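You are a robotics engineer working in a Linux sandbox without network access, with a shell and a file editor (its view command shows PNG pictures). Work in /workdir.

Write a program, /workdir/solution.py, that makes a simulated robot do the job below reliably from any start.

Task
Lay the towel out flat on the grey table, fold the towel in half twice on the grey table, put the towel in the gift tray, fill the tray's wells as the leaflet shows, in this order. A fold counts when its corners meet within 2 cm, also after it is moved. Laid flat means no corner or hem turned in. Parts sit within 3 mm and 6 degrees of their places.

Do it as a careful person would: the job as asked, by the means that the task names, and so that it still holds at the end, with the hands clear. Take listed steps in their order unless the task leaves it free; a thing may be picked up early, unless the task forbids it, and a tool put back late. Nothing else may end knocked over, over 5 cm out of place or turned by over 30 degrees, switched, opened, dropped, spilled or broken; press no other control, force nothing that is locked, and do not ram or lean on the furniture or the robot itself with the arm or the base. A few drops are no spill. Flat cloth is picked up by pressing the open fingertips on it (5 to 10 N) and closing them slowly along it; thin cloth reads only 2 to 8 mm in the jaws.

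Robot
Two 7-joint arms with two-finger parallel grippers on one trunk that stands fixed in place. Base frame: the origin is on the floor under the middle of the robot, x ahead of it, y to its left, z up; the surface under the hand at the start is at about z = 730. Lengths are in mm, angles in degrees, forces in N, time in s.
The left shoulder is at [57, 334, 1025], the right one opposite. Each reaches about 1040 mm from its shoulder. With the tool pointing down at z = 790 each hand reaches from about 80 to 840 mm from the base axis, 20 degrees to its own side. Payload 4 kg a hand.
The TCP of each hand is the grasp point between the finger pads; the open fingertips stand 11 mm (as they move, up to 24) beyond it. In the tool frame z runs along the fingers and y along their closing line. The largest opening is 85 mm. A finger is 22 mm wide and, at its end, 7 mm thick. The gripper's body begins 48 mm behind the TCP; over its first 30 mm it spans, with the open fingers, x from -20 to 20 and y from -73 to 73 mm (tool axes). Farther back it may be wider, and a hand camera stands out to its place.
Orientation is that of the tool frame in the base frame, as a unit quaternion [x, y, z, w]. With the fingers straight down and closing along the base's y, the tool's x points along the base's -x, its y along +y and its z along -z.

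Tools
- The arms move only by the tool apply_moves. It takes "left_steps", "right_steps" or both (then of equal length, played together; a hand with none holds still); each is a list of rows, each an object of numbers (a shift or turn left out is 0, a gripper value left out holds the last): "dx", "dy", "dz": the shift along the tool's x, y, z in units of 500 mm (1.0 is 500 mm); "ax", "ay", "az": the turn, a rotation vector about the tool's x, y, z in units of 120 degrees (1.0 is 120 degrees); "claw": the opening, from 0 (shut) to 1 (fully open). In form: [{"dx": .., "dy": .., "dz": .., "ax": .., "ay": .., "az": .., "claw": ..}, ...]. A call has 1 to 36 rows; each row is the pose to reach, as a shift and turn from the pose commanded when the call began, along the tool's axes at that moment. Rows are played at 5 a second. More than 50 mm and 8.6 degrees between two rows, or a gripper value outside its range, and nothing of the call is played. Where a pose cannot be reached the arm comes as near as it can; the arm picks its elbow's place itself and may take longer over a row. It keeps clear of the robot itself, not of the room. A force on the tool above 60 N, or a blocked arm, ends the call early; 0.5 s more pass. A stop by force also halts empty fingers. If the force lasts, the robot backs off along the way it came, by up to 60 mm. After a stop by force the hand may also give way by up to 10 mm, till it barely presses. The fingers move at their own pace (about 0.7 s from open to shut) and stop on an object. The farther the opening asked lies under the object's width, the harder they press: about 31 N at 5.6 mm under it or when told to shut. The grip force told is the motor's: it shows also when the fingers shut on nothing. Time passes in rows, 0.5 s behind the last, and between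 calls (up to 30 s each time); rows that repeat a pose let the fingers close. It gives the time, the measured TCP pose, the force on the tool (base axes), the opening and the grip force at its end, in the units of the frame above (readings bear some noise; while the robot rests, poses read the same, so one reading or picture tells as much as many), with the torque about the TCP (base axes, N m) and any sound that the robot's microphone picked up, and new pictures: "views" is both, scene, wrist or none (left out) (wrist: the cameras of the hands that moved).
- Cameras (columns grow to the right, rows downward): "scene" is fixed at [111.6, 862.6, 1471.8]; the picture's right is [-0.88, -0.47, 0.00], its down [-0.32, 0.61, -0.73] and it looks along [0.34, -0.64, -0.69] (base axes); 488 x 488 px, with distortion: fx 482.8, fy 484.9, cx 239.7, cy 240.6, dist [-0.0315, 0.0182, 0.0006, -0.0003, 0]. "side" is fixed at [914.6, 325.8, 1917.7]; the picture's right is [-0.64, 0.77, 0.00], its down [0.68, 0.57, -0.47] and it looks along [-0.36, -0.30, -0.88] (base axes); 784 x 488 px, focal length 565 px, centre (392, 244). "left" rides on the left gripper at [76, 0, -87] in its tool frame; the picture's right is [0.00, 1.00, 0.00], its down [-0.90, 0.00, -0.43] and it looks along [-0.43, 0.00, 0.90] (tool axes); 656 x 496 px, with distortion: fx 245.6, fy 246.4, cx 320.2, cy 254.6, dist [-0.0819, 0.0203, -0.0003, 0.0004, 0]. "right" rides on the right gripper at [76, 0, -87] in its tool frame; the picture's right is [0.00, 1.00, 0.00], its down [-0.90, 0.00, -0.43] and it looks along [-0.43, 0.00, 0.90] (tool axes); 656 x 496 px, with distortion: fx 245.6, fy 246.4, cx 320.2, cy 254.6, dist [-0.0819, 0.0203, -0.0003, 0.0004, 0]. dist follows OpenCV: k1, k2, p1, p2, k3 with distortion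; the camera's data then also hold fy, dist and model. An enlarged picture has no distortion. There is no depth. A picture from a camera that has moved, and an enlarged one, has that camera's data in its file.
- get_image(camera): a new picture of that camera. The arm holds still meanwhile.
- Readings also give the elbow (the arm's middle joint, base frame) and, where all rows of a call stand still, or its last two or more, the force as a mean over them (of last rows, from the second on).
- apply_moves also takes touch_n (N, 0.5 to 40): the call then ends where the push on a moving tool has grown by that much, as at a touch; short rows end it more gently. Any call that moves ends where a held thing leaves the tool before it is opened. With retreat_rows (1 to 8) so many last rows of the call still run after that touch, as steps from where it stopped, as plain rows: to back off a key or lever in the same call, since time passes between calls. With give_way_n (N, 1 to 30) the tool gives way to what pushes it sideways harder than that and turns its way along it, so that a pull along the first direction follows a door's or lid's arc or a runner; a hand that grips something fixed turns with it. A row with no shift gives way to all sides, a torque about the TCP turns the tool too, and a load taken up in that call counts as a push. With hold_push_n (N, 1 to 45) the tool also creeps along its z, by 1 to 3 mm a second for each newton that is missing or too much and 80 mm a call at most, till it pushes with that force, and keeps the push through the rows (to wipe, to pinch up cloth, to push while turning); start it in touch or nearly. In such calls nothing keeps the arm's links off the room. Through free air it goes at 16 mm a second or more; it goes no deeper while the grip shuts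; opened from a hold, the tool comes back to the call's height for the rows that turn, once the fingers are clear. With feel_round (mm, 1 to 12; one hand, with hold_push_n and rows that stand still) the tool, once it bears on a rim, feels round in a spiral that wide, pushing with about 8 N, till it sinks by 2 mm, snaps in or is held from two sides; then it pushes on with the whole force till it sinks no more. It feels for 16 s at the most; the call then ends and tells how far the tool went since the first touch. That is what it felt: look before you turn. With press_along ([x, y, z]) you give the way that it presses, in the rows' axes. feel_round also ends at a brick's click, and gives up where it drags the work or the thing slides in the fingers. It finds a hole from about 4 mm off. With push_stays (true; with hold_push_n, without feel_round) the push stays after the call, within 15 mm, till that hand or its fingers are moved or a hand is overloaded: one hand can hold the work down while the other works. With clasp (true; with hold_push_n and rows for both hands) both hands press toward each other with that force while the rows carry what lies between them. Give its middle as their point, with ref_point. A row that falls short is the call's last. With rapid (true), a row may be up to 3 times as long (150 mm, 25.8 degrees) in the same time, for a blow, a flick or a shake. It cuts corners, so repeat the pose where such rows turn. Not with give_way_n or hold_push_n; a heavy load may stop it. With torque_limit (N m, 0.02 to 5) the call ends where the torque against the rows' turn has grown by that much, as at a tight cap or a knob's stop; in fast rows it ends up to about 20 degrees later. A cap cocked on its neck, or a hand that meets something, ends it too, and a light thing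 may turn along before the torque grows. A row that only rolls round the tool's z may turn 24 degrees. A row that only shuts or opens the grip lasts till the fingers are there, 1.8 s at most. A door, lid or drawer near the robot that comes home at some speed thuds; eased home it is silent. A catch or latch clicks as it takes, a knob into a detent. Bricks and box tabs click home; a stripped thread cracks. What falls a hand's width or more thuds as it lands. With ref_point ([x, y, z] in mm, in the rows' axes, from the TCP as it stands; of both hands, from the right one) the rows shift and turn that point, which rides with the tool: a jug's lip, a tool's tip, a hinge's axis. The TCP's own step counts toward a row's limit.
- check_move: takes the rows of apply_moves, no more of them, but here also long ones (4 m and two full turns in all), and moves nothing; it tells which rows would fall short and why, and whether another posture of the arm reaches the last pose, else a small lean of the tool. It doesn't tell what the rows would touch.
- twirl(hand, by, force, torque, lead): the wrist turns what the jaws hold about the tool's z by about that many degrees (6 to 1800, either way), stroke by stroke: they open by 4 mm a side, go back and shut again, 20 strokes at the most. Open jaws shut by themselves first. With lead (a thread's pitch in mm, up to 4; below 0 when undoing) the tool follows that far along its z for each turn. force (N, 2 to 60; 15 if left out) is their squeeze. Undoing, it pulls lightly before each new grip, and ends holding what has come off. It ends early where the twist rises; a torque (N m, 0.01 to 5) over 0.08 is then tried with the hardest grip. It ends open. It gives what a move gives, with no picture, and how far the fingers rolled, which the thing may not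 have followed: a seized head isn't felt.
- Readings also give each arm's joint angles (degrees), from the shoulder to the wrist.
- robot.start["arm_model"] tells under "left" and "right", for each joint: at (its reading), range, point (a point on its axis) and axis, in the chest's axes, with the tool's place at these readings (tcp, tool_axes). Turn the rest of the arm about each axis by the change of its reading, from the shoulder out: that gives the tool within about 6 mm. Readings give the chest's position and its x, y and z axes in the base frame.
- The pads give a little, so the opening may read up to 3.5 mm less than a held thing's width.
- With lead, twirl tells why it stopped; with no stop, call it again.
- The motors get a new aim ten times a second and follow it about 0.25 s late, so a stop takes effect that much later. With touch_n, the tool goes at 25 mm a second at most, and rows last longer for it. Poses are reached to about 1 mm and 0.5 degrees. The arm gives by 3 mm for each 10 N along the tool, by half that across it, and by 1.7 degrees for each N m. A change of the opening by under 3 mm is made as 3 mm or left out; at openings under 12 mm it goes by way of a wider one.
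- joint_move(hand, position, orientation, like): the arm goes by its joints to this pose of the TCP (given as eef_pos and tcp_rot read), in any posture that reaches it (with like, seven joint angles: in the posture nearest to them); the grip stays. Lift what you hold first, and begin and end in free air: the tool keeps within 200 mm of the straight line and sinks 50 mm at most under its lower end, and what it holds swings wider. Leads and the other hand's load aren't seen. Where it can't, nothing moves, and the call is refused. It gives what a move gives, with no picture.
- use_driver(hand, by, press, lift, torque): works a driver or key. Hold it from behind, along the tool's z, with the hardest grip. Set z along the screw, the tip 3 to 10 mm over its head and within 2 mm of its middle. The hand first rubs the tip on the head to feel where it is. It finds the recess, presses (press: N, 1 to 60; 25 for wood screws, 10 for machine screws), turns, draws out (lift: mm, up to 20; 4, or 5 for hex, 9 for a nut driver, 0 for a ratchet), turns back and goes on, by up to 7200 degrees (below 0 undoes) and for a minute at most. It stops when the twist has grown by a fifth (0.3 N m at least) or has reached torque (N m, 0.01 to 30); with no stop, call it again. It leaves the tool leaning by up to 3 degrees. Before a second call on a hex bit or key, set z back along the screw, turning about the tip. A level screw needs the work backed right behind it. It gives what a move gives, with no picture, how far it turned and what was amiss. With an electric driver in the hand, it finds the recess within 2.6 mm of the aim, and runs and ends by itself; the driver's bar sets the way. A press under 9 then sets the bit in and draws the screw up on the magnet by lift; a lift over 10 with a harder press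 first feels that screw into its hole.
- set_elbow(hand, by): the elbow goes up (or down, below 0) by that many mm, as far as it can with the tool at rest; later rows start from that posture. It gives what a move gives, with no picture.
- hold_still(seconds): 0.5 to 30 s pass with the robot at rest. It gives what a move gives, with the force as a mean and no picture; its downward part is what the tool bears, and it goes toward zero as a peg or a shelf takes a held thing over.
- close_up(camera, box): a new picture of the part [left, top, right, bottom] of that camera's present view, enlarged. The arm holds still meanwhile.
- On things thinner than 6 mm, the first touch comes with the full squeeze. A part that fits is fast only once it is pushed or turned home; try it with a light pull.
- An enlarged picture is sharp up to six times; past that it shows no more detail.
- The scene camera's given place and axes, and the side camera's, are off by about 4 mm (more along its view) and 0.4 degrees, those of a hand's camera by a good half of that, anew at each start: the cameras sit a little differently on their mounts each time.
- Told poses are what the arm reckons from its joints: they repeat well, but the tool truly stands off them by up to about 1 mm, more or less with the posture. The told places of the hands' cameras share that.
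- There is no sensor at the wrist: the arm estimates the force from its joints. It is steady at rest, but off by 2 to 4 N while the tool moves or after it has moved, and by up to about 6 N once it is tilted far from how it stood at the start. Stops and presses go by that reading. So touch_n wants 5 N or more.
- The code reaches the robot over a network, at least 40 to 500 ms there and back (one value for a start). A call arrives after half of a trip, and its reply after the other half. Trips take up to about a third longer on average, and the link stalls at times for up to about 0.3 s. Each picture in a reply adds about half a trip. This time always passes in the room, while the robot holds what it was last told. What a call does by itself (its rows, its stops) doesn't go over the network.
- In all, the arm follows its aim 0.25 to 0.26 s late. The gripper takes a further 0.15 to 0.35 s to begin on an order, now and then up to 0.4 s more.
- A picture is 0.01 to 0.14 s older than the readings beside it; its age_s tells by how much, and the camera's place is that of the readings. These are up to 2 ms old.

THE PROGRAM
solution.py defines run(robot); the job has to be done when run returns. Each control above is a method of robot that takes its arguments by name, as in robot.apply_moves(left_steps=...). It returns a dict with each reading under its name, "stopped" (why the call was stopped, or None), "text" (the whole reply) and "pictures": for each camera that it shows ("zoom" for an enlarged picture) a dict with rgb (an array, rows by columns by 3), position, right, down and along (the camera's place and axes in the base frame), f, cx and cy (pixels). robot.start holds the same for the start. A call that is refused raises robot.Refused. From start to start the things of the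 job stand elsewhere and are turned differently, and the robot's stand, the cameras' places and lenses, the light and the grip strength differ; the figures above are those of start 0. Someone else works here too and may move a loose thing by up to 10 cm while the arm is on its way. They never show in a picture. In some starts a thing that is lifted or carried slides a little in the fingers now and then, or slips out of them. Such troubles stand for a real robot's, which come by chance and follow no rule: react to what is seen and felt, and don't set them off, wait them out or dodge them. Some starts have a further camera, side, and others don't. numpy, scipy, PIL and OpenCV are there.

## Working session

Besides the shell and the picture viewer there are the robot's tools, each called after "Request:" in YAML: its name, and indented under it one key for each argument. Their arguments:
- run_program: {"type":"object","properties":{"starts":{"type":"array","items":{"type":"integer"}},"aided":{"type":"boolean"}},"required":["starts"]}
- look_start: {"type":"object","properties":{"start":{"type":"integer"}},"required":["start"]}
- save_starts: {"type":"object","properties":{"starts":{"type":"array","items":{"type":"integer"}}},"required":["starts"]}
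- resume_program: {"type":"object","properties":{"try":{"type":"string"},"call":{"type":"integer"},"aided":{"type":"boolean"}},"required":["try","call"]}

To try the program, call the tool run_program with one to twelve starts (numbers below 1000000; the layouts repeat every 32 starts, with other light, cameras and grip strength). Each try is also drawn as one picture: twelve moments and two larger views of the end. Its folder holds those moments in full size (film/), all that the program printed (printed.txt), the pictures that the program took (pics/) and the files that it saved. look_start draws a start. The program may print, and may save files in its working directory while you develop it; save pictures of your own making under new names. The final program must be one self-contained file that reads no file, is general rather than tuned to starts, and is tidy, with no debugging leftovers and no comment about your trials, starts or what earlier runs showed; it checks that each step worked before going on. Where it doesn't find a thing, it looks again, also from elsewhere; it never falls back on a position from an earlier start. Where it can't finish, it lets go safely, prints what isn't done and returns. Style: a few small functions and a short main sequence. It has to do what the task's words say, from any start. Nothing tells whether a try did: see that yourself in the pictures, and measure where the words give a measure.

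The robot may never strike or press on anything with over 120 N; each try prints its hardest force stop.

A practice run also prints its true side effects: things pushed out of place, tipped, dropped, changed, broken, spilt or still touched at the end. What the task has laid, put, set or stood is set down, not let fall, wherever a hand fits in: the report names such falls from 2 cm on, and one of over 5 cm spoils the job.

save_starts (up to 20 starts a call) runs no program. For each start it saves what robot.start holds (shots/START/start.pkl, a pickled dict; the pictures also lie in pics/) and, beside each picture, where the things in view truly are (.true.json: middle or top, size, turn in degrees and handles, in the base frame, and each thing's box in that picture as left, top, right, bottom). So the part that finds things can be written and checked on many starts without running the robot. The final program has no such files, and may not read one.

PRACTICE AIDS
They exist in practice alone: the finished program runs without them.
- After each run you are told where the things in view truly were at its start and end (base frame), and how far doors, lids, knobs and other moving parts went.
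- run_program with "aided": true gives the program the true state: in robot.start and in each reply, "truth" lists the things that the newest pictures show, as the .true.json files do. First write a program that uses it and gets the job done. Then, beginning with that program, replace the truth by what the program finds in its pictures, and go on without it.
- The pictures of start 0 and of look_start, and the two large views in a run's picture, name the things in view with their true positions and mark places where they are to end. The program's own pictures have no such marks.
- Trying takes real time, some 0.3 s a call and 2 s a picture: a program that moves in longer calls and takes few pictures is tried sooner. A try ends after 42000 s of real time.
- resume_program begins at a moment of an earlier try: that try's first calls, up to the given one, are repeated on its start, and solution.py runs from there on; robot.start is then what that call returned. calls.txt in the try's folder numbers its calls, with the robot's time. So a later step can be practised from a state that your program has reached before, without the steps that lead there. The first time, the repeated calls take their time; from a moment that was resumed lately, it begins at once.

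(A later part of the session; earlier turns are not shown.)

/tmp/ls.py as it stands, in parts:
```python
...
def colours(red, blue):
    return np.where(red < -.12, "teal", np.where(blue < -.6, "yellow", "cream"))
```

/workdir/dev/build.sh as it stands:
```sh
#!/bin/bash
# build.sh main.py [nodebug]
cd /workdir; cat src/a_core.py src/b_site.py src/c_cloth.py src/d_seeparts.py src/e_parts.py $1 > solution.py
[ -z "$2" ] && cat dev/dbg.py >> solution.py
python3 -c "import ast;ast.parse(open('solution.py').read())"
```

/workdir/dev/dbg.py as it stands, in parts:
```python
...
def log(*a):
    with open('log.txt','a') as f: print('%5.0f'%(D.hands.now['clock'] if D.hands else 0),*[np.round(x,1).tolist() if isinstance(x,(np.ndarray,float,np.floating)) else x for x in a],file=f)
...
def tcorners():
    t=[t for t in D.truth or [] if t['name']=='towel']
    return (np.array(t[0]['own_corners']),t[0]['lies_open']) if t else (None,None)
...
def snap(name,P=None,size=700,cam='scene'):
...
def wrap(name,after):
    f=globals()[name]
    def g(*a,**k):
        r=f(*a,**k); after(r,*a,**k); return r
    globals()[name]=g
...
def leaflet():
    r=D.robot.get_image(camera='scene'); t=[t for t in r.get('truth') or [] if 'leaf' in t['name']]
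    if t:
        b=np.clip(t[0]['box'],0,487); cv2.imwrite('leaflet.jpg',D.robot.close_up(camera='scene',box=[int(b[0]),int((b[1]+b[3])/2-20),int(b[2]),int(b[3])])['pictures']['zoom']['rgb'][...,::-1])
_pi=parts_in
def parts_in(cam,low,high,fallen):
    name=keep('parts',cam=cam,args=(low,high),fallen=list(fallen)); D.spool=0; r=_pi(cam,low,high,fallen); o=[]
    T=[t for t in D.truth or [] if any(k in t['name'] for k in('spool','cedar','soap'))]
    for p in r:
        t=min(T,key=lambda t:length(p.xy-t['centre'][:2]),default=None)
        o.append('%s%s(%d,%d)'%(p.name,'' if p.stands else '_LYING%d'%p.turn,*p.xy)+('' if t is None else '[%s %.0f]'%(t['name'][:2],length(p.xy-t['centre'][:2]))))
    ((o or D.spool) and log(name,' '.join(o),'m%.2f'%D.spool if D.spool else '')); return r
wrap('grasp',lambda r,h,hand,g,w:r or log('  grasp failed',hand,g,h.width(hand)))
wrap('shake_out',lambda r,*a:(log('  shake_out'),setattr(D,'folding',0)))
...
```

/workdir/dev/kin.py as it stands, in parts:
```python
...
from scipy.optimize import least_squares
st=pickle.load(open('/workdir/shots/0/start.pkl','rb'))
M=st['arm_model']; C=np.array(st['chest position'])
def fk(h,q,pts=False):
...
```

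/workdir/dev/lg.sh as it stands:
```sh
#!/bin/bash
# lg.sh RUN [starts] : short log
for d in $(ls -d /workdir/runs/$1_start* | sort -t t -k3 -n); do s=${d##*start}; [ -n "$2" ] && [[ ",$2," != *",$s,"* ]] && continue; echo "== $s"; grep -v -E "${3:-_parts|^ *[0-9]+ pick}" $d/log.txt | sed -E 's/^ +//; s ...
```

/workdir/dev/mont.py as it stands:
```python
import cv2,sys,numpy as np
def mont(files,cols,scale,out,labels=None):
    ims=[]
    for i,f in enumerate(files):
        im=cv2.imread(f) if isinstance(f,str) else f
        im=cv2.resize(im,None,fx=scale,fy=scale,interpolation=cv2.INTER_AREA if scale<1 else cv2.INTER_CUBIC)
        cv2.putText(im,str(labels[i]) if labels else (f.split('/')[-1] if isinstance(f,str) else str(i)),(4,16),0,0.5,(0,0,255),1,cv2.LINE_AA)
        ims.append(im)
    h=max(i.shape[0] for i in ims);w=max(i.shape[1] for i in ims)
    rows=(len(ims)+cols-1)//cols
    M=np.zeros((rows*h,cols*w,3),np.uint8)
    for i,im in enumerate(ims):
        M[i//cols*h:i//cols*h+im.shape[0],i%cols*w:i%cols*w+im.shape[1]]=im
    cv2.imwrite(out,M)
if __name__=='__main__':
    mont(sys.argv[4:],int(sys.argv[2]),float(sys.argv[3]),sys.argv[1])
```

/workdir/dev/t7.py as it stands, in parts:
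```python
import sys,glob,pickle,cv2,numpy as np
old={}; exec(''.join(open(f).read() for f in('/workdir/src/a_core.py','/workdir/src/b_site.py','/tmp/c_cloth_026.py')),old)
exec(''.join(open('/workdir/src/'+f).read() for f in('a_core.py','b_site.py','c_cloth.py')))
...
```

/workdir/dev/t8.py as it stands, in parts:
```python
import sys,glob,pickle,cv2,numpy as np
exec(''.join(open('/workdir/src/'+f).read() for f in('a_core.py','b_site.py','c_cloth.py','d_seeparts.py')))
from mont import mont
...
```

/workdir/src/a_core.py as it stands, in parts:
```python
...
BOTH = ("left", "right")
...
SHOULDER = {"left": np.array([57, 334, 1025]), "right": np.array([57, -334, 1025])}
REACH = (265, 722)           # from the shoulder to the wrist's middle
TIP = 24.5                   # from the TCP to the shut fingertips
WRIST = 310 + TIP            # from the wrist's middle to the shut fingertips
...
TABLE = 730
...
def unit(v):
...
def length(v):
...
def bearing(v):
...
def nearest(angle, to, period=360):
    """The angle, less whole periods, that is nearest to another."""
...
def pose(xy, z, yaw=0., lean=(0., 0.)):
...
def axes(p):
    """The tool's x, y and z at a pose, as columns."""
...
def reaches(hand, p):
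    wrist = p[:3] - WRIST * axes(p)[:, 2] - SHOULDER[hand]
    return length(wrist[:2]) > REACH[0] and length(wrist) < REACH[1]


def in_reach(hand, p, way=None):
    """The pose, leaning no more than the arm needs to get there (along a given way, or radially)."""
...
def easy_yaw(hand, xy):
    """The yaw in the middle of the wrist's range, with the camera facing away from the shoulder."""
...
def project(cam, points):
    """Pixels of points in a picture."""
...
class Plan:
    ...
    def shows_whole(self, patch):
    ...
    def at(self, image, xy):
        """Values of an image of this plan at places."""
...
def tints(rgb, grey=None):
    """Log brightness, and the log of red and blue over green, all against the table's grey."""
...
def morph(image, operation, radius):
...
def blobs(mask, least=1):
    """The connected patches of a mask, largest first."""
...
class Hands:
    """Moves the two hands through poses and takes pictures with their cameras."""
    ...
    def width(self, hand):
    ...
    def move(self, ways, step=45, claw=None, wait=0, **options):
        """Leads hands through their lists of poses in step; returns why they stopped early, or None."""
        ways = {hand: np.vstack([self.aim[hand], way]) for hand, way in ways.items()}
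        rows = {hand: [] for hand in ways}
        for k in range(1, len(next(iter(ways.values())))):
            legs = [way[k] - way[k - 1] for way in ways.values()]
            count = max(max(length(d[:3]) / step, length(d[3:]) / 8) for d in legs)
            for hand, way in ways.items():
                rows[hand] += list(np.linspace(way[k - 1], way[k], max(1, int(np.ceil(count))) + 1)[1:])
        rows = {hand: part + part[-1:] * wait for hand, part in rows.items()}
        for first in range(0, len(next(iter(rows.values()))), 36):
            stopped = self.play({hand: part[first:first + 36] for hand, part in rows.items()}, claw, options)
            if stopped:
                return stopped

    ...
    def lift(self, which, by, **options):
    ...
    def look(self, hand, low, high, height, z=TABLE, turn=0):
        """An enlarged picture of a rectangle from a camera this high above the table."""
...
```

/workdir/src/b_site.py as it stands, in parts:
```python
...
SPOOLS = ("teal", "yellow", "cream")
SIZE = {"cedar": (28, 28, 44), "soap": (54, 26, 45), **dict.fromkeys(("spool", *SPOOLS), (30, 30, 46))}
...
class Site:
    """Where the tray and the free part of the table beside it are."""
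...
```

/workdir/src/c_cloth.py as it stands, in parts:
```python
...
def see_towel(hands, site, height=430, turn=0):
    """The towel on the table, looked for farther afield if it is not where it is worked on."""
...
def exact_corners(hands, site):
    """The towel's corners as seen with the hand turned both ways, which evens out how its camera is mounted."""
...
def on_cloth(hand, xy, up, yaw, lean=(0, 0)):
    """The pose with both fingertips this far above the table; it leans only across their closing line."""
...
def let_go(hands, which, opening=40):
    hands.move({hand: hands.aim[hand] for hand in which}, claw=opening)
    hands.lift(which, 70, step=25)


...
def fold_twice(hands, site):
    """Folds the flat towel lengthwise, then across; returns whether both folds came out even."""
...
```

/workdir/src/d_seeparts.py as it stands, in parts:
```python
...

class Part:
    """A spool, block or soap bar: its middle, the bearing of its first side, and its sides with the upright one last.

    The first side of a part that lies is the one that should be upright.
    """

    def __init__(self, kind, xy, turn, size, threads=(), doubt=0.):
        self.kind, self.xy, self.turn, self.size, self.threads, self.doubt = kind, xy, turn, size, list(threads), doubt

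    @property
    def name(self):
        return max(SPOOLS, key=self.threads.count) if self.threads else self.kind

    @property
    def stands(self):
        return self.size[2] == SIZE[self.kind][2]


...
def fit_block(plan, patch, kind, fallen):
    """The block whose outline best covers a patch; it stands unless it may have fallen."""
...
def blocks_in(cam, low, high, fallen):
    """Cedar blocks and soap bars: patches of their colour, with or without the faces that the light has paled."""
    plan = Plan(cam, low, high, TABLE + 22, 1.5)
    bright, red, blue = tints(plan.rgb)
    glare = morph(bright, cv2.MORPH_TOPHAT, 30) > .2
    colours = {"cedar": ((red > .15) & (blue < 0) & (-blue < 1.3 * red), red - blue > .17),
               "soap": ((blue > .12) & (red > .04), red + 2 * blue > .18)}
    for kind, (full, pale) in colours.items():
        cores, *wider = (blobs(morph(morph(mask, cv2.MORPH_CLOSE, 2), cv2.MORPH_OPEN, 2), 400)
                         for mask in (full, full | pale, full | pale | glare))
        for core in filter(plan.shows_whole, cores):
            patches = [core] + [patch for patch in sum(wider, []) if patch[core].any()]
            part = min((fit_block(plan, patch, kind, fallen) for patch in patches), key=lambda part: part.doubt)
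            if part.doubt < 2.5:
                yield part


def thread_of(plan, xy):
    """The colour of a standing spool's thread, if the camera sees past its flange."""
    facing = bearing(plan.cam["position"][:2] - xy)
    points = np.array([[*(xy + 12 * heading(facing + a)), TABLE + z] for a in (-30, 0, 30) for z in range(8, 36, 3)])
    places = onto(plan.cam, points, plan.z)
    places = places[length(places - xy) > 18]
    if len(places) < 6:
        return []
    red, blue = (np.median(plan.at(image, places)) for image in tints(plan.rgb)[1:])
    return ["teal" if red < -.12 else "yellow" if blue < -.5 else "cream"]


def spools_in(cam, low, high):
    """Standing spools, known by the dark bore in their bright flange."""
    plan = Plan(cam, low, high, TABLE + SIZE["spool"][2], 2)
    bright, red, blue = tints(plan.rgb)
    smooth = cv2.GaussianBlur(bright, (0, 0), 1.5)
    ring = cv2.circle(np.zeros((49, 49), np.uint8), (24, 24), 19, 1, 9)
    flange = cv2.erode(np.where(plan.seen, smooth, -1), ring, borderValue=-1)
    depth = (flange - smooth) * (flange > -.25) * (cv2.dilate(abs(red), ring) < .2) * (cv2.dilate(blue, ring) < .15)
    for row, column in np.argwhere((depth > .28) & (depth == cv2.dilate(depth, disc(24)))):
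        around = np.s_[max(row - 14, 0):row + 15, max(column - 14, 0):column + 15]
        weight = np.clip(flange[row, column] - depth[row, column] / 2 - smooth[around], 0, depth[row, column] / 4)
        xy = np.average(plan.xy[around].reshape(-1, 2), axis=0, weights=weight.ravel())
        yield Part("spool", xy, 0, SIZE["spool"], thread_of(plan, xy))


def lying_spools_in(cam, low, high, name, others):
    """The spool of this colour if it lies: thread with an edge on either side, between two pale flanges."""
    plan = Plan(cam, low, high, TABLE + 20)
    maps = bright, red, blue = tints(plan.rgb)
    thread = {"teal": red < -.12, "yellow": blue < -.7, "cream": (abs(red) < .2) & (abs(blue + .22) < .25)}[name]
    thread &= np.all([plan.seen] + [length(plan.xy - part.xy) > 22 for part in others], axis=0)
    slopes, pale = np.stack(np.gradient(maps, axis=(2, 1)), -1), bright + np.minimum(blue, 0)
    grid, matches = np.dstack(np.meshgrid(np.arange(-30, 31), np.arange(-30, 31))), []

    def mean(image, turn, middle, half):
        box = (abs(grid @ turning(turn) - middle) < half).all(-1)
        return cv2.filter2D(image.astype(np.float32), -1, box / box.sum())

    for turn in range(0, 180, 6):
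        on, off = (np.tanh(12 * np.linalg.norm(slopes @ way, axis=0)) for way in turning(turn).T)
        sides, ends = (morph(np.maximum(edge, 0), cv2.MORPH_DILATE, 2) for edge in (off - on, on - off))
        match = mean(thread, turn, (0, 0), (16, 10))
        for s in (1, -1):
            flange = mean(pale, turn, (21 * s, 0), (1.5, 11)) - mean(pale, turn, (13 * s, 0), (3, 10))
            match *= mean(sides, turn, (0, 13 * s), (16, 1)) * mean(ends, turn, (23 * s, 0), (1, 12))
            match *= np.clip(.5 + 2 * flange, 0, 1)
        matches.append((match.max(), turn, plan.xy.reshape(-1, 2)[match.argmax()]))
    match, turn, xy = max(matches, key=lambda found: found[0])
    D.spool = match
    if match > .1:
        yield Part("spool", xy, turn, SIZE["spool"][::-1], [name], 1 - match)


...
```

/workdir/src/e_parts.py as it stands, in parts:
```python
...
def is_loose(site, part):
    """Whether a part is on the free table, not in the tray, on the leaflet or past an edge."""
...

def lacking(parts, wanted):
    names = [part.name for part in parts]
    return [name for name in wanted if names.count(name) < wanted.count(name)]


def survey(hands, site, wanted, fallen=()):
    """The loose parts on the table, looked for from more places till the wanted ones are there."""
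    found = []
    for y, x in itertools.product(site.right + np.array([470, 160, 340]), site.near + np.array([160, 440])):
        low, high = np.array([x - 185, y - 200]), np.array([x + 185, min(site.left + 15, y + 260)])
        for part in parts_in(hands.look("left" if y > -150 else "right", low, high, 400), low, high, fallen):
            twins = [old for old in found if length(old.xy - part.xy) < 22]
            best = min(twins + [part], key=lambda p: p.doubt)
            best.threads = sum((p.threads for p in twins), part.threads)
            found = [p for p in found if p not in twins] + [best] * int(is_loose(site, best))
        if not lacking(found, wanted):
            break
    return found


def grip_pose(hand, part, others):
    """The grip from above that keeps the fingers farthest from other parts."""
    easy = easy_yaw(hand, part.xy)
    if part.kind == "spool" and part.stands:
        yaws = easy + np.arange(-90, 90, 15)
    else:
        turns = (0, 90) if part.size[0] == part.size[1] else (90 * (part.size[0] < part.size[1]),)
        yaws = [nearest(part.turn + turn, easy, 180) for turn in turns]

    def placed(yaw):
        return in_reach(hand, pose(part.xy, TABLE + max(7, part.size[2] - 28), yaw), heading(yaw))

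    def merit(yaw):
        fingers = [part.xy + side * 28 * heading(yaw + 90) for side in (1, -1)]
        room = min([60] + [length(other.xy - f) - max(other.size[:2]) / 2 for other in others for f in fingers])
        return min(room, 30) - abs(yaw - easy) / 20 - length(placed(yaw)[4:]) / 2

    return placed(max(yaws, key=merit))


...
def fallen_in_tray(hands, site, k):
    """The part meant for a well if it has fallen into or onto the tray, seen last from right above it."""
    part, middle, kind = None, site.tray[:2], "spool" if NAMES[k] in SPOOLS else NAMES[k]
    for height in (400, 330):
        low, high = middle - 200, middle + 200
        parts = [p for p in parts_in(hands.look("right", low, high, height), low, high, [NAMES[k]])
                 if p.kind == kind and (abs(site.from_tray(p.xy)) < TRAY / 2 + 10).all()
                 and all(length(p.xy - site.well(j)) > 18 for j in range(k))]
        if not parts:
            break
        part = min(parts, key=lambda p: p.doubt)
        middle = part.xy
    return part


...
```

View /workdir/dev/m.png

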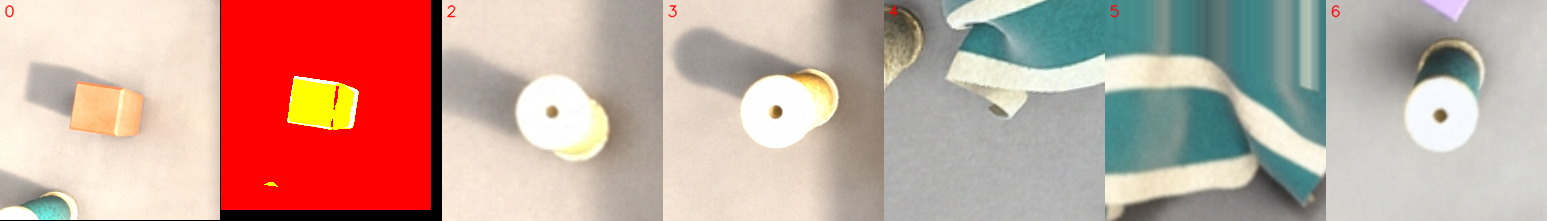

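```bash
cd /workdir; python3 - <<'E'
a=open('src/d_seeparts.py').read()
a=a.replace('''class Part:
''','''THREAD = {"teal": (-.4, 0), "yellow": (.1, -.7), "cream": (0, -.15)}      # tints of red and blue


class Part:
''')
a=a.replace('''self.kind, self.xy, self.turn, self.size, self.threads, self.doubt = kind, xy, turn, size, list(threads), doubt

    @property
    def name(self):
        return max(SPOOLS, key=self.threads.count) if self.threads else self.kind
''','''self.kind, self.name, self.xy, self.turn, self.size = kind, kind, xy, turn, size
        self.threads, self.doubt = list(threads), doubt
''')
i=a.index('    colours = {"cedar"'); j=a.index('def thread_of')
a=a[:i]+'''    colours = {"cedar": ((red > .15) & (abs(blue / red + .65) < .65), (red > .1) & (abs(blue / red + 1) < 1), red - blue > .17),
               "soap": ((blue > .12) & (red > .04), (blue > .12) & (red > .04), red + 2 * blue > .18)}
    for kind, (pure, typical, pale) in colours.items():
        for mask in (pure, pure | pale, pure | pale | glare):
            for patch in blobs(morph(morph(mask, cv2.MORPH_CLOSE, 2), cv2.MORPH_OPEN, 2), 1000):
                if typical[patch].mean() > .2 and patch.sum() < 12000 and plan.shows_whole(patch):
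                    yield fit_block(plan, patch, kind, fallen)


'''+a[j:]
a=a.replace("(abs(blue / red + .65) < .65)","(blue < 0) & (-blue < 1.3 * red)").replace("(abs(blue / red + 1) < 1), red","(blue < 0) & (-blue < 2 * red),\n                         red")
a=a.replace('''    if len(places) < 6:
        return []
    red, blue = (np.median(plan.at(image, places)) for image in tints(plan.rgb)[1:])
    return ["teal" if red < -.12 else "yellow" if blue < -.5 else "cream"]
''','''    return [[np.median(plan.at(image, places)) for image in tints(plan.rgb)[1:]]] if len(places) > 5 else []
''')
a=a.replace('''        yield Part("spool", xy, 0, SIZE["spool"], thread_of(plan, xy))
''','''        unevenness = cv2.dilate(smooth, ring)[row, column] - flange[row, column]
        yield Part("spool", xy, 0, SIZE["spool"], thread_of(plan, xy), 4 * unevenness / depth[row, column])
''')
a=a.replace("[name], 1 - match)","[THREAD[name]], 2.5 - 2 * match)")
i=a.index('def parts_in')
a=a[:i]+'''def merged(parts):
    """The best of the sightings at each place, with all the thread colours seen there."""
    kept = []
    for part in sorted((p for p in parts if p.doubt < 2.5), key=lambda p: p.doubt):
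        twin = next((p for p in kept if length(p.xy - part.xy) < 22), None)
        if twin:
            twin.threads += part.threads
        else:
            kept.append(part)
    return kept


def parts_in(cam, low, high, fallen):
    """The parts that a picture shows in a rectangle, the surest first; only those named as fallen may lie."""
    parts = merged([*spools_in(cam, low, high), *blocks_in(cam, low, high, fallen)])
    return merged(parts + [p for name in SPOOLS if name in fallen for p in lying_spools_in(cam, low, high, name, parts)])


def named(parts, wanted):
    """No more of the surest parts than are wanted; the spools get the names that suit their threads best."""
    names = [name for name in wanted if name in SPOOLS]
    spools = [p for p in parts if p.kind == "spool"][:len(names)]
    known = [p for p in spools if p.threads]
    order = min(itertools.permutations(names, len(known)),
                key=lambda order: sum(length(np.mean(p.threads, 0) - THREAD[n]) ** 2 for p, n in zip(known, order)))
    for part, name in zip(known, order):
        part.name = name
    return spools + sum(([p for p in parts if p.kind == kind][:wanted.count(kind)] for kind in ("cedar", "soap")), [])


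'''
open('src/d_seeparts.py','w').write(a)
a=open('src/e_parts.py').read()
i=a.index('def lacking'); j=a.index('def grip_pose')
a=a[:i]+'''def survey(hands, site, wanted, fallen=()):
    """The loose parts on the table, looked for from more places till the wanted ones are there."""
    seen = []
    for y in site.right + np.array([470, 160, 340]):
        for x in site.near + np.array([160, 440]):
            low, high = np.array([x - 185, y - 200]), np.array([x + 185, min(site.left + 15, y + 260)])
            cam = hands.look("left" if y > -150 else "right", low, high, 400)
            seen = merged(seen + [part for part in parts_in(cam, low, high, fallen) if is_loose(site, part)])
        parts = named(seen, wanted)
        if sorted(part.name for part in parts) == sorted(wanted) and max(part.doubt for part in parts) < 1.5:
            break
    return parts


'''+a[j:]
a=a.replace("key=lambda p: p.doubt)\n        middle","key=lambda p: p.doubt)\n        middle").replace("part = min(parts, key=lambda p: p.doubt)\n        middle = part.xy","part, middle = parts[0], parts[0].xy")
open('src/e_parts.py','w').write(a)

a=open('src/a_core.py').read()
a=a.replace('''    wrist = p[:3] - WRIST * axes(p)[:, 2] - SHOULDER[hand]
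    return length(wrist[:2]) > REACH[0] and length(wrist) < REACH[1]
''','''    """Whether the arm gets to a pose with its elbow up and its wrist not bent to the limit."""
    wrist = p[:3] - WRIST * axes(p)[:, 2] - SHOULDER[hand]
    out, far = length(wrist[:2]), length(wrist)
    if out < REACH[0] or far > REACH[1]:
        return False
    slope = np.arctan2(wrist[2], out) - np.arccos((FOREARM ** 2 + far ** 2 - UPPER_ARM ** 2) / (2 * FOREARM * far))
    return np.append(np.cos(slope) * unit(wrist[:2]), np.sin(slope)) @ axes(p)[:, 2] > np.cos(np.radians(WRIST_BEND))
''').replace("TIP = 24.5 ","UPPER_ARM, FOREARM, WRIST_BEND = 420, 314, 113\nTIP = 24.5 ")
open('src/a_core.py','w').write(a)
a=open('src/c_cloth.py').read()
a=a.replace('''    hands.lift(which, 70, step=25)
''','''    hands.lift([hand for hand in which if hands.aim[hand][2] < TABLE + 200], 70, step=25)
''')
open('src/c_cloth.py','w').write(a)
a=open('src/a_core.py').read()
a=a.replace("for k in range(1, len(next(iter(ways.values())))):","for k in range(1, max(map(len, ways.values()), default=0)):").replace("range(0, len(next(iter(rows.values()))), 36)","range(0, max(map(len, rows.values()), default=0), 36)")
open('src/a_core.py','w').write(a)
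a=open('dev/dbg.py').read()
a=a.replace("if 'leaf' in t['name']]","if 'leaf' in t['name'] and 'box' in t]").replace("wrap('grasp',","wrap('survey',lambda r,h,s,w,*a:log('survey',*['%s%s:%.1f'%(p.name,'' if p.stands else 'L',p.doubt) for p in r]))\nwrap('grasp',")
open('dev/dbg.py','w').write(a)
E
cat > /tmp/f.py <<'E'
import sys,glob,pickle,cv2,numpy as np
class D: pass
exec(''.join(open('/workdir/src/'+f).read() for f in('a_core.py','b_site.py','c_cloth.py','d_seeparts.py')))
import json
m=pickle.load(open('/workdir/shots/0/start.pkl','rb'))['arm_model']['left']; J=m['joints'] if 'joints' in m else m
try: print([np.round(j['range']).tolist() for j in J],[round(float(length(np.subtract(J[a]['point'],J[b]['point'])))) for a,b in((1,3),(3,5))])
except Exception as e: print(str(m)[:600])
print([reaches('left',pose((509,492),z,90)) for z in(1150,1180,1200,1211)],[reaches('right',pose((380,-328),z,90)) for z in(1180,1220,1240,1258)],in_reach('left',pose((511,492),1220,90)))
good={};bad=[];miss=0;T3={}
for f in sorted(glob.glob('/workdir/runs/034*/s*parts.pkl'))[::2]:
    d=pickle.load(open(f,'rb')); low,high=d['args']
    T=[t for t in d['truth'] or [] if any(k in t['name'] for k in('spool','cedar','soap')) and 'centre' in t]
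    R=parts_in(d['cam'],low,high,())
    for p in R:
        t=min(T,key=lambda t:length(p.xy-t['centre'][:2]),default=None)
        if t and length(p.xy-t['centre'][:2])<9 and p.kind in t['name']:
            good.setdefault(p.kind,[]).append(p.doubt)
            if p.threads: T3.setdefault(t['name'][:4],[]).append(p.threads[0])
        else: bad.append((f.split('start')[1].split('/')[0],p.kind,*p.xy.round(-1).astype(int).tolist(),round(float(p.doubt),1)))
    for t in T:
        c=np.array(t['centre']); px=project(d['cam'],[c,c+(0,0,22)])
        if (c[:2]>low+40).all() and (c[:2]<high-40).all() and (px>40).all() and (px<(616,370)).all() and t['tilt']<9 and c[2]<758 and not any(length(p.xy-c[:2])<12 for p in R): miss+=1; print('miss',f[-22:],t['name'])
for k in good: print(k,len(good[k]),np.percentile(good[k],[50,90,100]).round(2))
for k in T3: print(k,np.percentile(T3[k],[0,50,100],axis=0).round(2).tolist())
print(sorted(set(bad))[:20])
E
python3 /tmp/f.py 2>&1 | tail -22 | cut -c1-700
```

```text
{'at': [-34.09, 25.71, -65.04, 82.6, 23.23, 86.01, 149.67], 'range': [[-175.0, 175.0], [-126.0, 126.0], [-175.0, 175.0], [2.0, 145.0], [-175.0, 175.0], [-117.0, 117.0], [-175.0, 175.0]], 'point': [[60.0, 330.0, -128.4], [57.0, 334.5, 0.0], [129.0, 390.9, 189.6], [201.8, 436.9, 381.6], [378.7, 327.1, 370.5], [470.0, 273.8, 363.5], [470.5, 273.4, 196.1]], 'axis': [[0.0, 0.0, -1.0], [-0.5605, 0.8281, 0.0], [0.3593, 0.2432, 0.901], [0.44, 0.8073, -0.3933], [0.8624, -0.5019, -0.0655], [0.503, 0.8643, 0.0003], [0.0036, -0.0018, -1.0]], 'slides': [False, False, False, False, False, False, False], 'tc
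[np.True_, np.True_, np.False_, np.False_] [np.True_, np.True_, np.False_, np.False_] [ 511.          492.         1220.           90.            5.66664393
    1.97209194]
spool 128 [0.08 0.15 0.67]
soap 25 [0.34 0.38 0.41]
cedar 81 [0.42 0.68 1.27]
teal [[-0.56, -0.05], [-0.46, -0.02], [-0.23, 0.05]]
crea [[-0.08, -0.2], [0.05, -0.17], [0.14, 0.01]]
yell [[-0.06, -0.76], [0.26, -0.67], [0.31, -0.27]]
[('12', 'cedar', 730, -320, 1.4), ('12', 'soap', 640, -150, 2.0), ('12', 'soap', 640, -150, 2.1)]
```

```bash
cd /workdir; cat > dev/x8.py <<'E'
def site_of(x,y):
    s=Site.__new__(Site); s.tray=np.array([x,y,0.]); s.right,s.far=y+143,x+153; s.near=x-190; s.left=y+845; s.middle=np.array([(s.near+s.far)/2,s.right+245]); return s
def shot(h,tag,size=420):
    m=(h.aim['left']+h.aim['right'])[:3]/2
    snap(tag,[m[0],m[1],max(745,m[2]-70)],size); c,_=tcorners()
    if c is not None: log('   ',tag,(c-(m[0],m[1],730)).round().astype(int).tolist(),'w',h.width('left'),h.width('right'))
_lead=lead
def lead(h,path,step=25):
    for i,p in enumerate(path):
        r=_lead(h,[p],step); shot(h,'lead%d'%i)
        if r: return r
_pin=pinch
def pinch(h,*a,**k):
    r=_pin(h,*a,**k); shot(h,'pinch'); return r
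_lg=let_go
def let_go(h,*a,**k):
    _lg(h,*a,**k); shot(h,'letgo')
def run(robot):
    hands=Hands(robot); site=site_of(425,-25)
    log(fold_twice(hands,site))
E
dev/build.sh dev/x8.py
```

```text
(no output)
```

Request:
resume_program:
  try: "034_start11"
  call: 138
  aided: true

```text
start 11: the program crashed; ended at 299 s after 0 calls; force stops 0; side effects: none; picture: runs/035_start11/film.png
truly, at the start (base frame, mm): towel middle [471.0, 316.0, 756.0], its own corners [[419.0, 425.0, 735.0], [435.0, 302.0, 731.0], [428.0, 191.0, 733.0], [506.0, 394.0, 736.0]], 20% lying open; grey table top [565.0, 305.0, 730.0], turned -90.0 degrees; gift tray top [425.0, 1.0, 735.0], turned -90.0 degrees; cedar block middle [458.0, 727.0, 752.0], turned -41.0 degrees; cedar block middle [310.0, 525.0, 752.0], turned -30.0 degrees; soap bar middle [491.0, 544.0, 752.0], turned -54.0 degrees; teal mending spool middle [300.0, 594.0, 753.0], turned 26.0 degrees; yellow mending spool middle [681.0, 698.0, 753.0], turned -70.0 degrees; cream mending spool middle [394.0, 652.0, 753.0], turned 168.0 degrees; gift tray middle [425.0, -25.0, 745.0], turned -90.0 degrees; gift tray leaflet middle [707.0, 217.0, 863.0], turned -86.0 degrees
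truly, at the end (base frame, mm): towel middle [413.0, 376.0, 732.0], its own corners [[269.0, 584.0, 741.0], [268.0, 172.0, 731.0], [560.0, 168.0, 731.0], [560.0, 578.0, 731.0]], 98% lying open; grey table top [565.0, 305.0, 730.0], turned -90.0 degrees; gift tray top [425.0, 1.0, 735.0], turned -90.0 degrees; cedar block middle [458.0, 727.0, 752.0], turned -41.0 degrees; cedar block middle [538.0, 706.0, 752.0], turned -30.0 degrees; soap bar middle [674.0, 555.0, 752.0], turned -60.0 degrees; teal mending spool middle [298.0, 706.0, 753.0], turned 35.0 degrees; yellow mending spool middle [681.0, 698.0, 753.0], turned -70.0 degrees; cream mending spool middle [373.0, 736.0, 753.0], turned 177.0 degrees; gift tray middle [425.0, -25.0, 745.0], turned -90.0 degrees; stretcher middle [480.0, -282.0, 747.0], turned 0.0 degrees; hand wheel middle [300.0, -310.0, 761.0], turned 90.0 degrees; gift tray leaflet middle [707.0, 217.0, 863.0], turned -86.0 degrees; loom beam middle [474.0, -340.0, 743.0], turned -90.0 degrees
Traceback (most recent call last):
  File "solution.py", line 1406, in <module>
    wrap('hands_clear',lambda r,h:leaflet())
    ~~~~^^^^^^^^^^^^^^^^^^^^^^^^^^^^^^^^^^^^
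  File "solution.py", line 1315, in wrap
    f=globals()[name]
      ~~~~~~~~~^^^^^^
KeyError: 'hands_clear'
```

```bash
cd /workdir; dev/lg.sh 035 | cut -c1-150; cd dev; python3 mont.py m.png 7 0.47 $(ls ../runs/035_start11/s*.jpg | grep -v towel)
```

```text
== 11grep: /workdir/runs/035_start11/log.txt: No such file or directory
ls: cannot access '../runs/035_start11/s*.jpg': No such file or directory
Traceback (most recent call last):
  File "/workdir/dev/mont.py", line 16, in <module>
    mont(sys.argv[4:],int(sys.argv[2]),float(sys.argv[3]),sys.argv[1])
    ~~~~^^^^^^^^^^^^^^^^^^^^^^^^^^^^^^^^^^^^^^^^^^^^^^^^^^^^^^^^^^^^^^
  File "/workdir/dev/mont.py", line 9, in mont
    h=max(i.shape[0] for i in ims);w=max(i.shape[1] for i in ims)
ValueError: max() iterable argument is empty
```

View /workdir/dev/m.png

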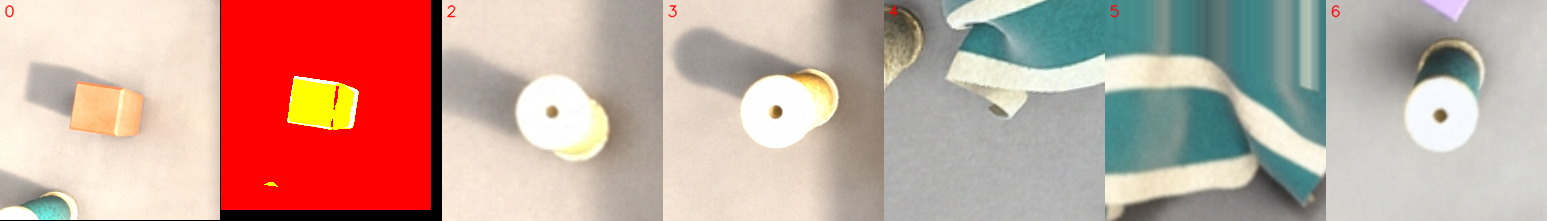

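```bash
cd /workdir; sed -i 's/^    f=globals()\[name\]$/    f=globals().get(name)/' dev/dbg.py; dev/build.sh dev/x8.py; python3 -c "import solution"
```

```text
(no output)
```

Request:
resume_program:
  try: "034_start11"
  call: 138
  aided: true

```text
start 11: the program ran to its end; ended at 349 s after 28 calls; force stops 0; side effects: none; picture: runs/036_start11/film.png
truly, at the start (base frame, mm): towel middle [471.0, 316.0, 756.0], its own corners [[419.0, 425.0, 735.0], [435.0, 302.0, 731.0], [428.0, 191.0, 733.0], [506.0, 394.0, 736.0]], 20% lying open; grey table top [565.0, 305.0, 730.0], turned -90.0 degrees; gift tray top [425.0, 1.0, 735.0], turned -90.0 degrees; cedar block middle [458.0, 727.0, 752.0], turned -41.0 degrees; cedar block middle [310.0, 525.0, 752.0], turned -30.0 degrees; soap bar middle [491.0, 544.0, 752.0], turned -54.0 degrees; teal mending spool middle [300.0, 594.0, 753.0], turned 26.0 degrees; yellow mending spool middle [681.0, 698.0, 753.0], turned -70.0 degrees; cream mending spool middle [394.0, 652.0, 753.0], turned 168.0 degrees; gift tray middle [425.0, -25.0, 745.0], turned -90.0 degrees; gift tray leaflet middle [707.0, 217.0, 863.0], turned -86.0 degrees
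truly, at the end (base frame, mm): towel middle [313.0, 358.0, 734.0], its own corners [[395.0, 561.0, 734.0], [357.0, 148.0, 731.0], [370.0, 150.0, 731.0], [371.0, 563.0, 734.0]], 47% lying open; grey table top [565.0, 305.0, 730.0], turned -90.0 degrees; gift tray top [425.0, 1.0, 735.0], turned -90.0 degrees; cedar block middle [458.0, 727.0, 752.0], turned -41.0 degrees; cedar block middle [538.0, 706.0, 752.0], turned -30.0 degrees; soap bar middle [674.0, 555.0, 752.0], turned -60.0 degrees; teal mending spool middle [298.0, 706.0, 753.0], turned 35.0 degrees; yellow mending spool middle [681.0, 698.0, 753.0], turned -70.0 degrees; cream mending spool middle [373.0, 736.0, 753.0], turned 177.0 degrees; gift tray middle [425.0, -25.0, 745.0], turned -90.0 degrees; stretcher middle [480.0, -282.0, 747.0], turned 0.0 degrees; hand wheel middle [300.0, -310.0, 761.0], turned 90.0 degrees; gift tray leaflet middle [707.0, 217.0, 863.0], turned -86.0 degrees; loom beam middle [474.0, -340.0, 743.0], turned -90.0 degrees
```

```bash
cd /workdir; dev/lg.sh 036 | cut -c1-150; cd dev; python3 mont.py m.png 7 0.47 $(ls ../runs/036_start11/s*.jpg | grep -v towel)
```

```text
== 11
310 fold 1 off [-3.7,-3.0]
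324 pinch [[-118,212,10],[-131,-202,1],[119,-213,1],[118,201,1]] w 2.1 2.7
324 pinch l(417,567) w 2.1 r(417,184) w 2.7
327 lead0 [[24,203,37],[-12,-209,47],[8,-210,58],[29,199,55]] w 2.1 2.7
328 lead0 [[4,204,34],[-26,-208,47],[-4,-211,57],[12,200,51]] w 2.1 2.7
330 lead1 [[20,204,6],[-6,-209,17],[22,-210,30],[26,200,23]] w 2.1 2.7
333 lead2 [[122,200,6],[94,-211,1],[99,-211,1],[109,200,13]] w 2.1 2.3
335 lead3 [[130,205,2],[107,-212,1],[115,-209,1],[114,205,3]] w 2.1 2.3
337 lead4 [[132,205,3],[106,-211,1],[118,-208,1],[108,207,3]] w 2.1 2.3
341 letgo [[135,198,4],[97,-215,1],[110,-213,1],[111,200,4]] w 30.0 30.4
348 s11 0.50 [134,417,153,414] blunt 4 open 0.47 03:24,-2 12:-13,-2
348 False
348 END real 131
```

View /workdir/dev/m.png

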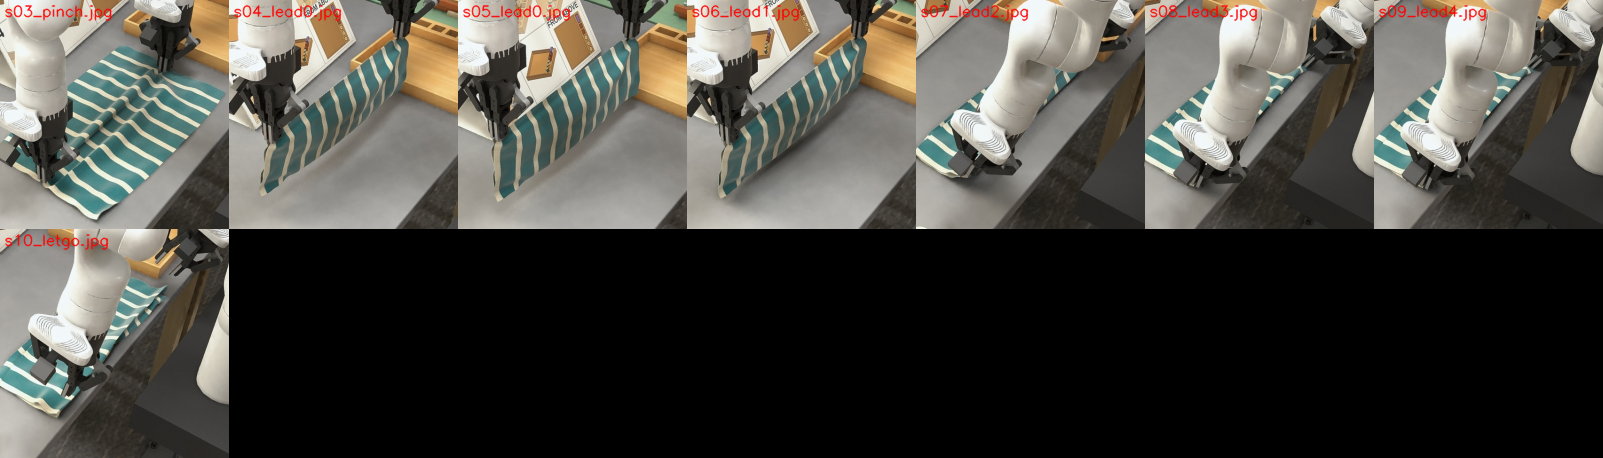

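```bash
cd /workdir; cat > dev/x9.py <<'E'
def site_of(x,y):
    s=Site.__new__(Site); s.tray=np.array([x,y,0.]); s.right,s.far=y+143,x+153; s.near=x-190; s.left=y+845; s.middle=np.array([(s.near+s.far)/2,s.right+245]); return s
def shot(h,tag,size=200,hand='left'):
    snap(tag,h.aim[hand][:3]*(1,1,0)+(0,0,max(740,h.aim[hand][2]-20)),size); c,_=tcorners()
    if c is not None: log('   ',tag,(c-(0,0,730)).round().astype(int).tolist(),'w',h.width('left'),h.width('right'))
def along_pair(a,b,up):
    d=unit(a-b); return {hand:on_cloth(hand,xy,up,nearest(bearing(d)+90,easy_yaw(hand,xy),180)) for hand,xy in(('left',a),('right',b))}
def run(robot):
    hands=Hands(robot); site=site_of(425,-25)
    c=exact_corners(hands,site); log(c)
    u=unit(c[2]-c[1]); v=unit(c[1]-c[0]); A,B=27,5
    src=np.array([c[2]-A*u-B*v,c[1]+A*u-B*v]); dst=np.array([c[3]-A*u+B*v,c[0]+A*u+B*v])
    pinch(hands,along_pair(*src,-1.5)); shot(hands,'pinch')
    gap=np.array([u,-u])*15
    def go(t,up,**k):
        p=along_pair(*(src+(dst-src)*t+gap*min(1,up/40)),up); hands.move(p,step=20,**k)
    go(.05,45); go(.25,105); go(.5,125); shot(hands,'top',300); go(.75,105); go(.95,45); shot(hands,'near'); go(1,6); shot(hands,'down')
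    go(1,2); hands.move({h:hands.aim[h] for h in BOTH},claw=50,wait=3); shot(hands,'open'); hands.lift(BOTH,70,step=20); shot(hands,'up')
    D.folding=1; see_towel(hands,site)
E
dev/build.sh dev/x9.py; cat > dev/sh.sh <<'E'
#!/bin/bash
# sh.sh RUN cols scale : log + montage of all jpgs
cd /workdir; dev/lg.sh $1 | cut -c1-150; cd dev; python3 mont.py m.png $2 $3 $(ls ../runs/$1_start*/s*.jpg | grep -v -E "${4:-xxx}")
E
chmod +x dev/sh.sh
```

```text
(no output)
```

Request:
resume_program:
  try: "034_start11"
  call: 138
  aided: true

```text
start 11: the program ran to its end; ended at 348 s after 27 calls; force stops 0; side effects: none; picture: runs/037_start11/film.png
truly, at the start (base frame, mm): towel middle [471.0, 316.0, 756.0], its own corners [[419.0, 425.0, 735.0], [435.0, 302.0, 731.0], [428.0, 191.0, 733.0], [506.0, 394.0, 736.0]], 20% lying open; grey table top [565.0, 305.0, 730.0], turned -90.0 degrees; gift tray top [425.0, 1.0, 735.0], turned -90.0 degrees; cedar block middle [458.0, 727.0, 752.0], turned -41.0 degrees; cedar block middle [310.0, 525.0, 752.0], turned -30.0 degrees; soap bar middle [491.0, 544.0, 752.0], turned -54.0 degrees; teal mending spool middle [300.0, 594.0, 753.0], turned 26.0 degrees; yellow mending spool middle [681.0, 698.0, 753.0], turned -70.0 degrees; cream mending spool middle [394.0, 652.0, 753.0], turned 168.0 degrees; gift tray middle [425.0, -25.0, 745.0], turned -90.0 degrees; gift tray leaflet middle [707.0, 217.0, 863.0], turned -86.0 degrees
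truly, at the end (base frame, mm): towel middle [365.0, 427.0, 736.0], its own corners [[240.0, 578.0, 731.0], [349.0, 198.0, 731.0], [574.0, 382.0, 739.0], [254.0, 582.0, 735.0]], 61% lying open; grey table top [565.0, 305.0, 730.0], turned -90.0 degrees; gift tray top [425.0, 1.0, 735.0], turned -90.0 degrees; cedar block middle [458.0, 727.0, 752.0], turned -41.0 degrees; cedar block middle [538.0, 706.0, 752.0], turned -30.0 degrees; soap bar middle [674.0, 555.0, 752.0], turned -60.0 degrees; teal mending spool middle [298.0, 706.0, 753.0], turned 35.0 degrees; yellow mending spool middle [681.0, 698.0, 753.0], turned -70.0 degrees; cream mending spool middle [373.0, 736.0, 753.0], turned 177.0 degrees; gift tray middle [425.0, -25.0, 745.0], turned -90.0 degrees; stretcher middle [480.0, -282.0, 747.0], turned 0.0 degrees; hand wheel middle [300.0, -310.0, 761.0], turned 90.0 degrees; gift tray leaflet middle [707.0, 217.0, 863.0], turned -86.0 degrees; loom beam middle [474.0, -340.0, 743.0], turned -90.0 degrees
```

```bash
cd /workdir; dev/sh.sh 037 4 0.65
```

```text
== 11
310 [[267.1000061035156,171.1999969482422],[564.2999877929688,165.39999389648438],[563.2000122070312,580.2000122070312],[267.79998779296875,587.400024
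325 pinch l(558,553) w 6.3 r(559,192) lean 2 w 1.3
325 pinch [[271,584,11],[275,171,1],[558,194,1],[560,558,0]] w 6.3 1.3
325 STOP row 3 (right hand): the held thing left the tool at [546.3,564.6,790.9] [547.8,180.4,793.0]
331 top [[253,591,12],[327,187,1],[598,299,10],[418,578,112]] w 2.1 0.4
335 near [[251,591,12],[348,197,1],[577,377,10],[290,581,31]] w 2.1 0.4
337 down [[244,590,1],[349,198,1],[574,382,9],[276,576,4]] w 2.1 0.4
342 open [[241,574,8],[349,198,1],[574,382,9],[254,574,19]] w 50.0 50.4
344 up [[240,578,1],[349,198,1],[574,382,9],[254,582,5]] w 50.0 50.4
347 s09 0.63 [268,152,219,315] blunt 94 open 0.61 03:-14,-4
347 END real 116
```

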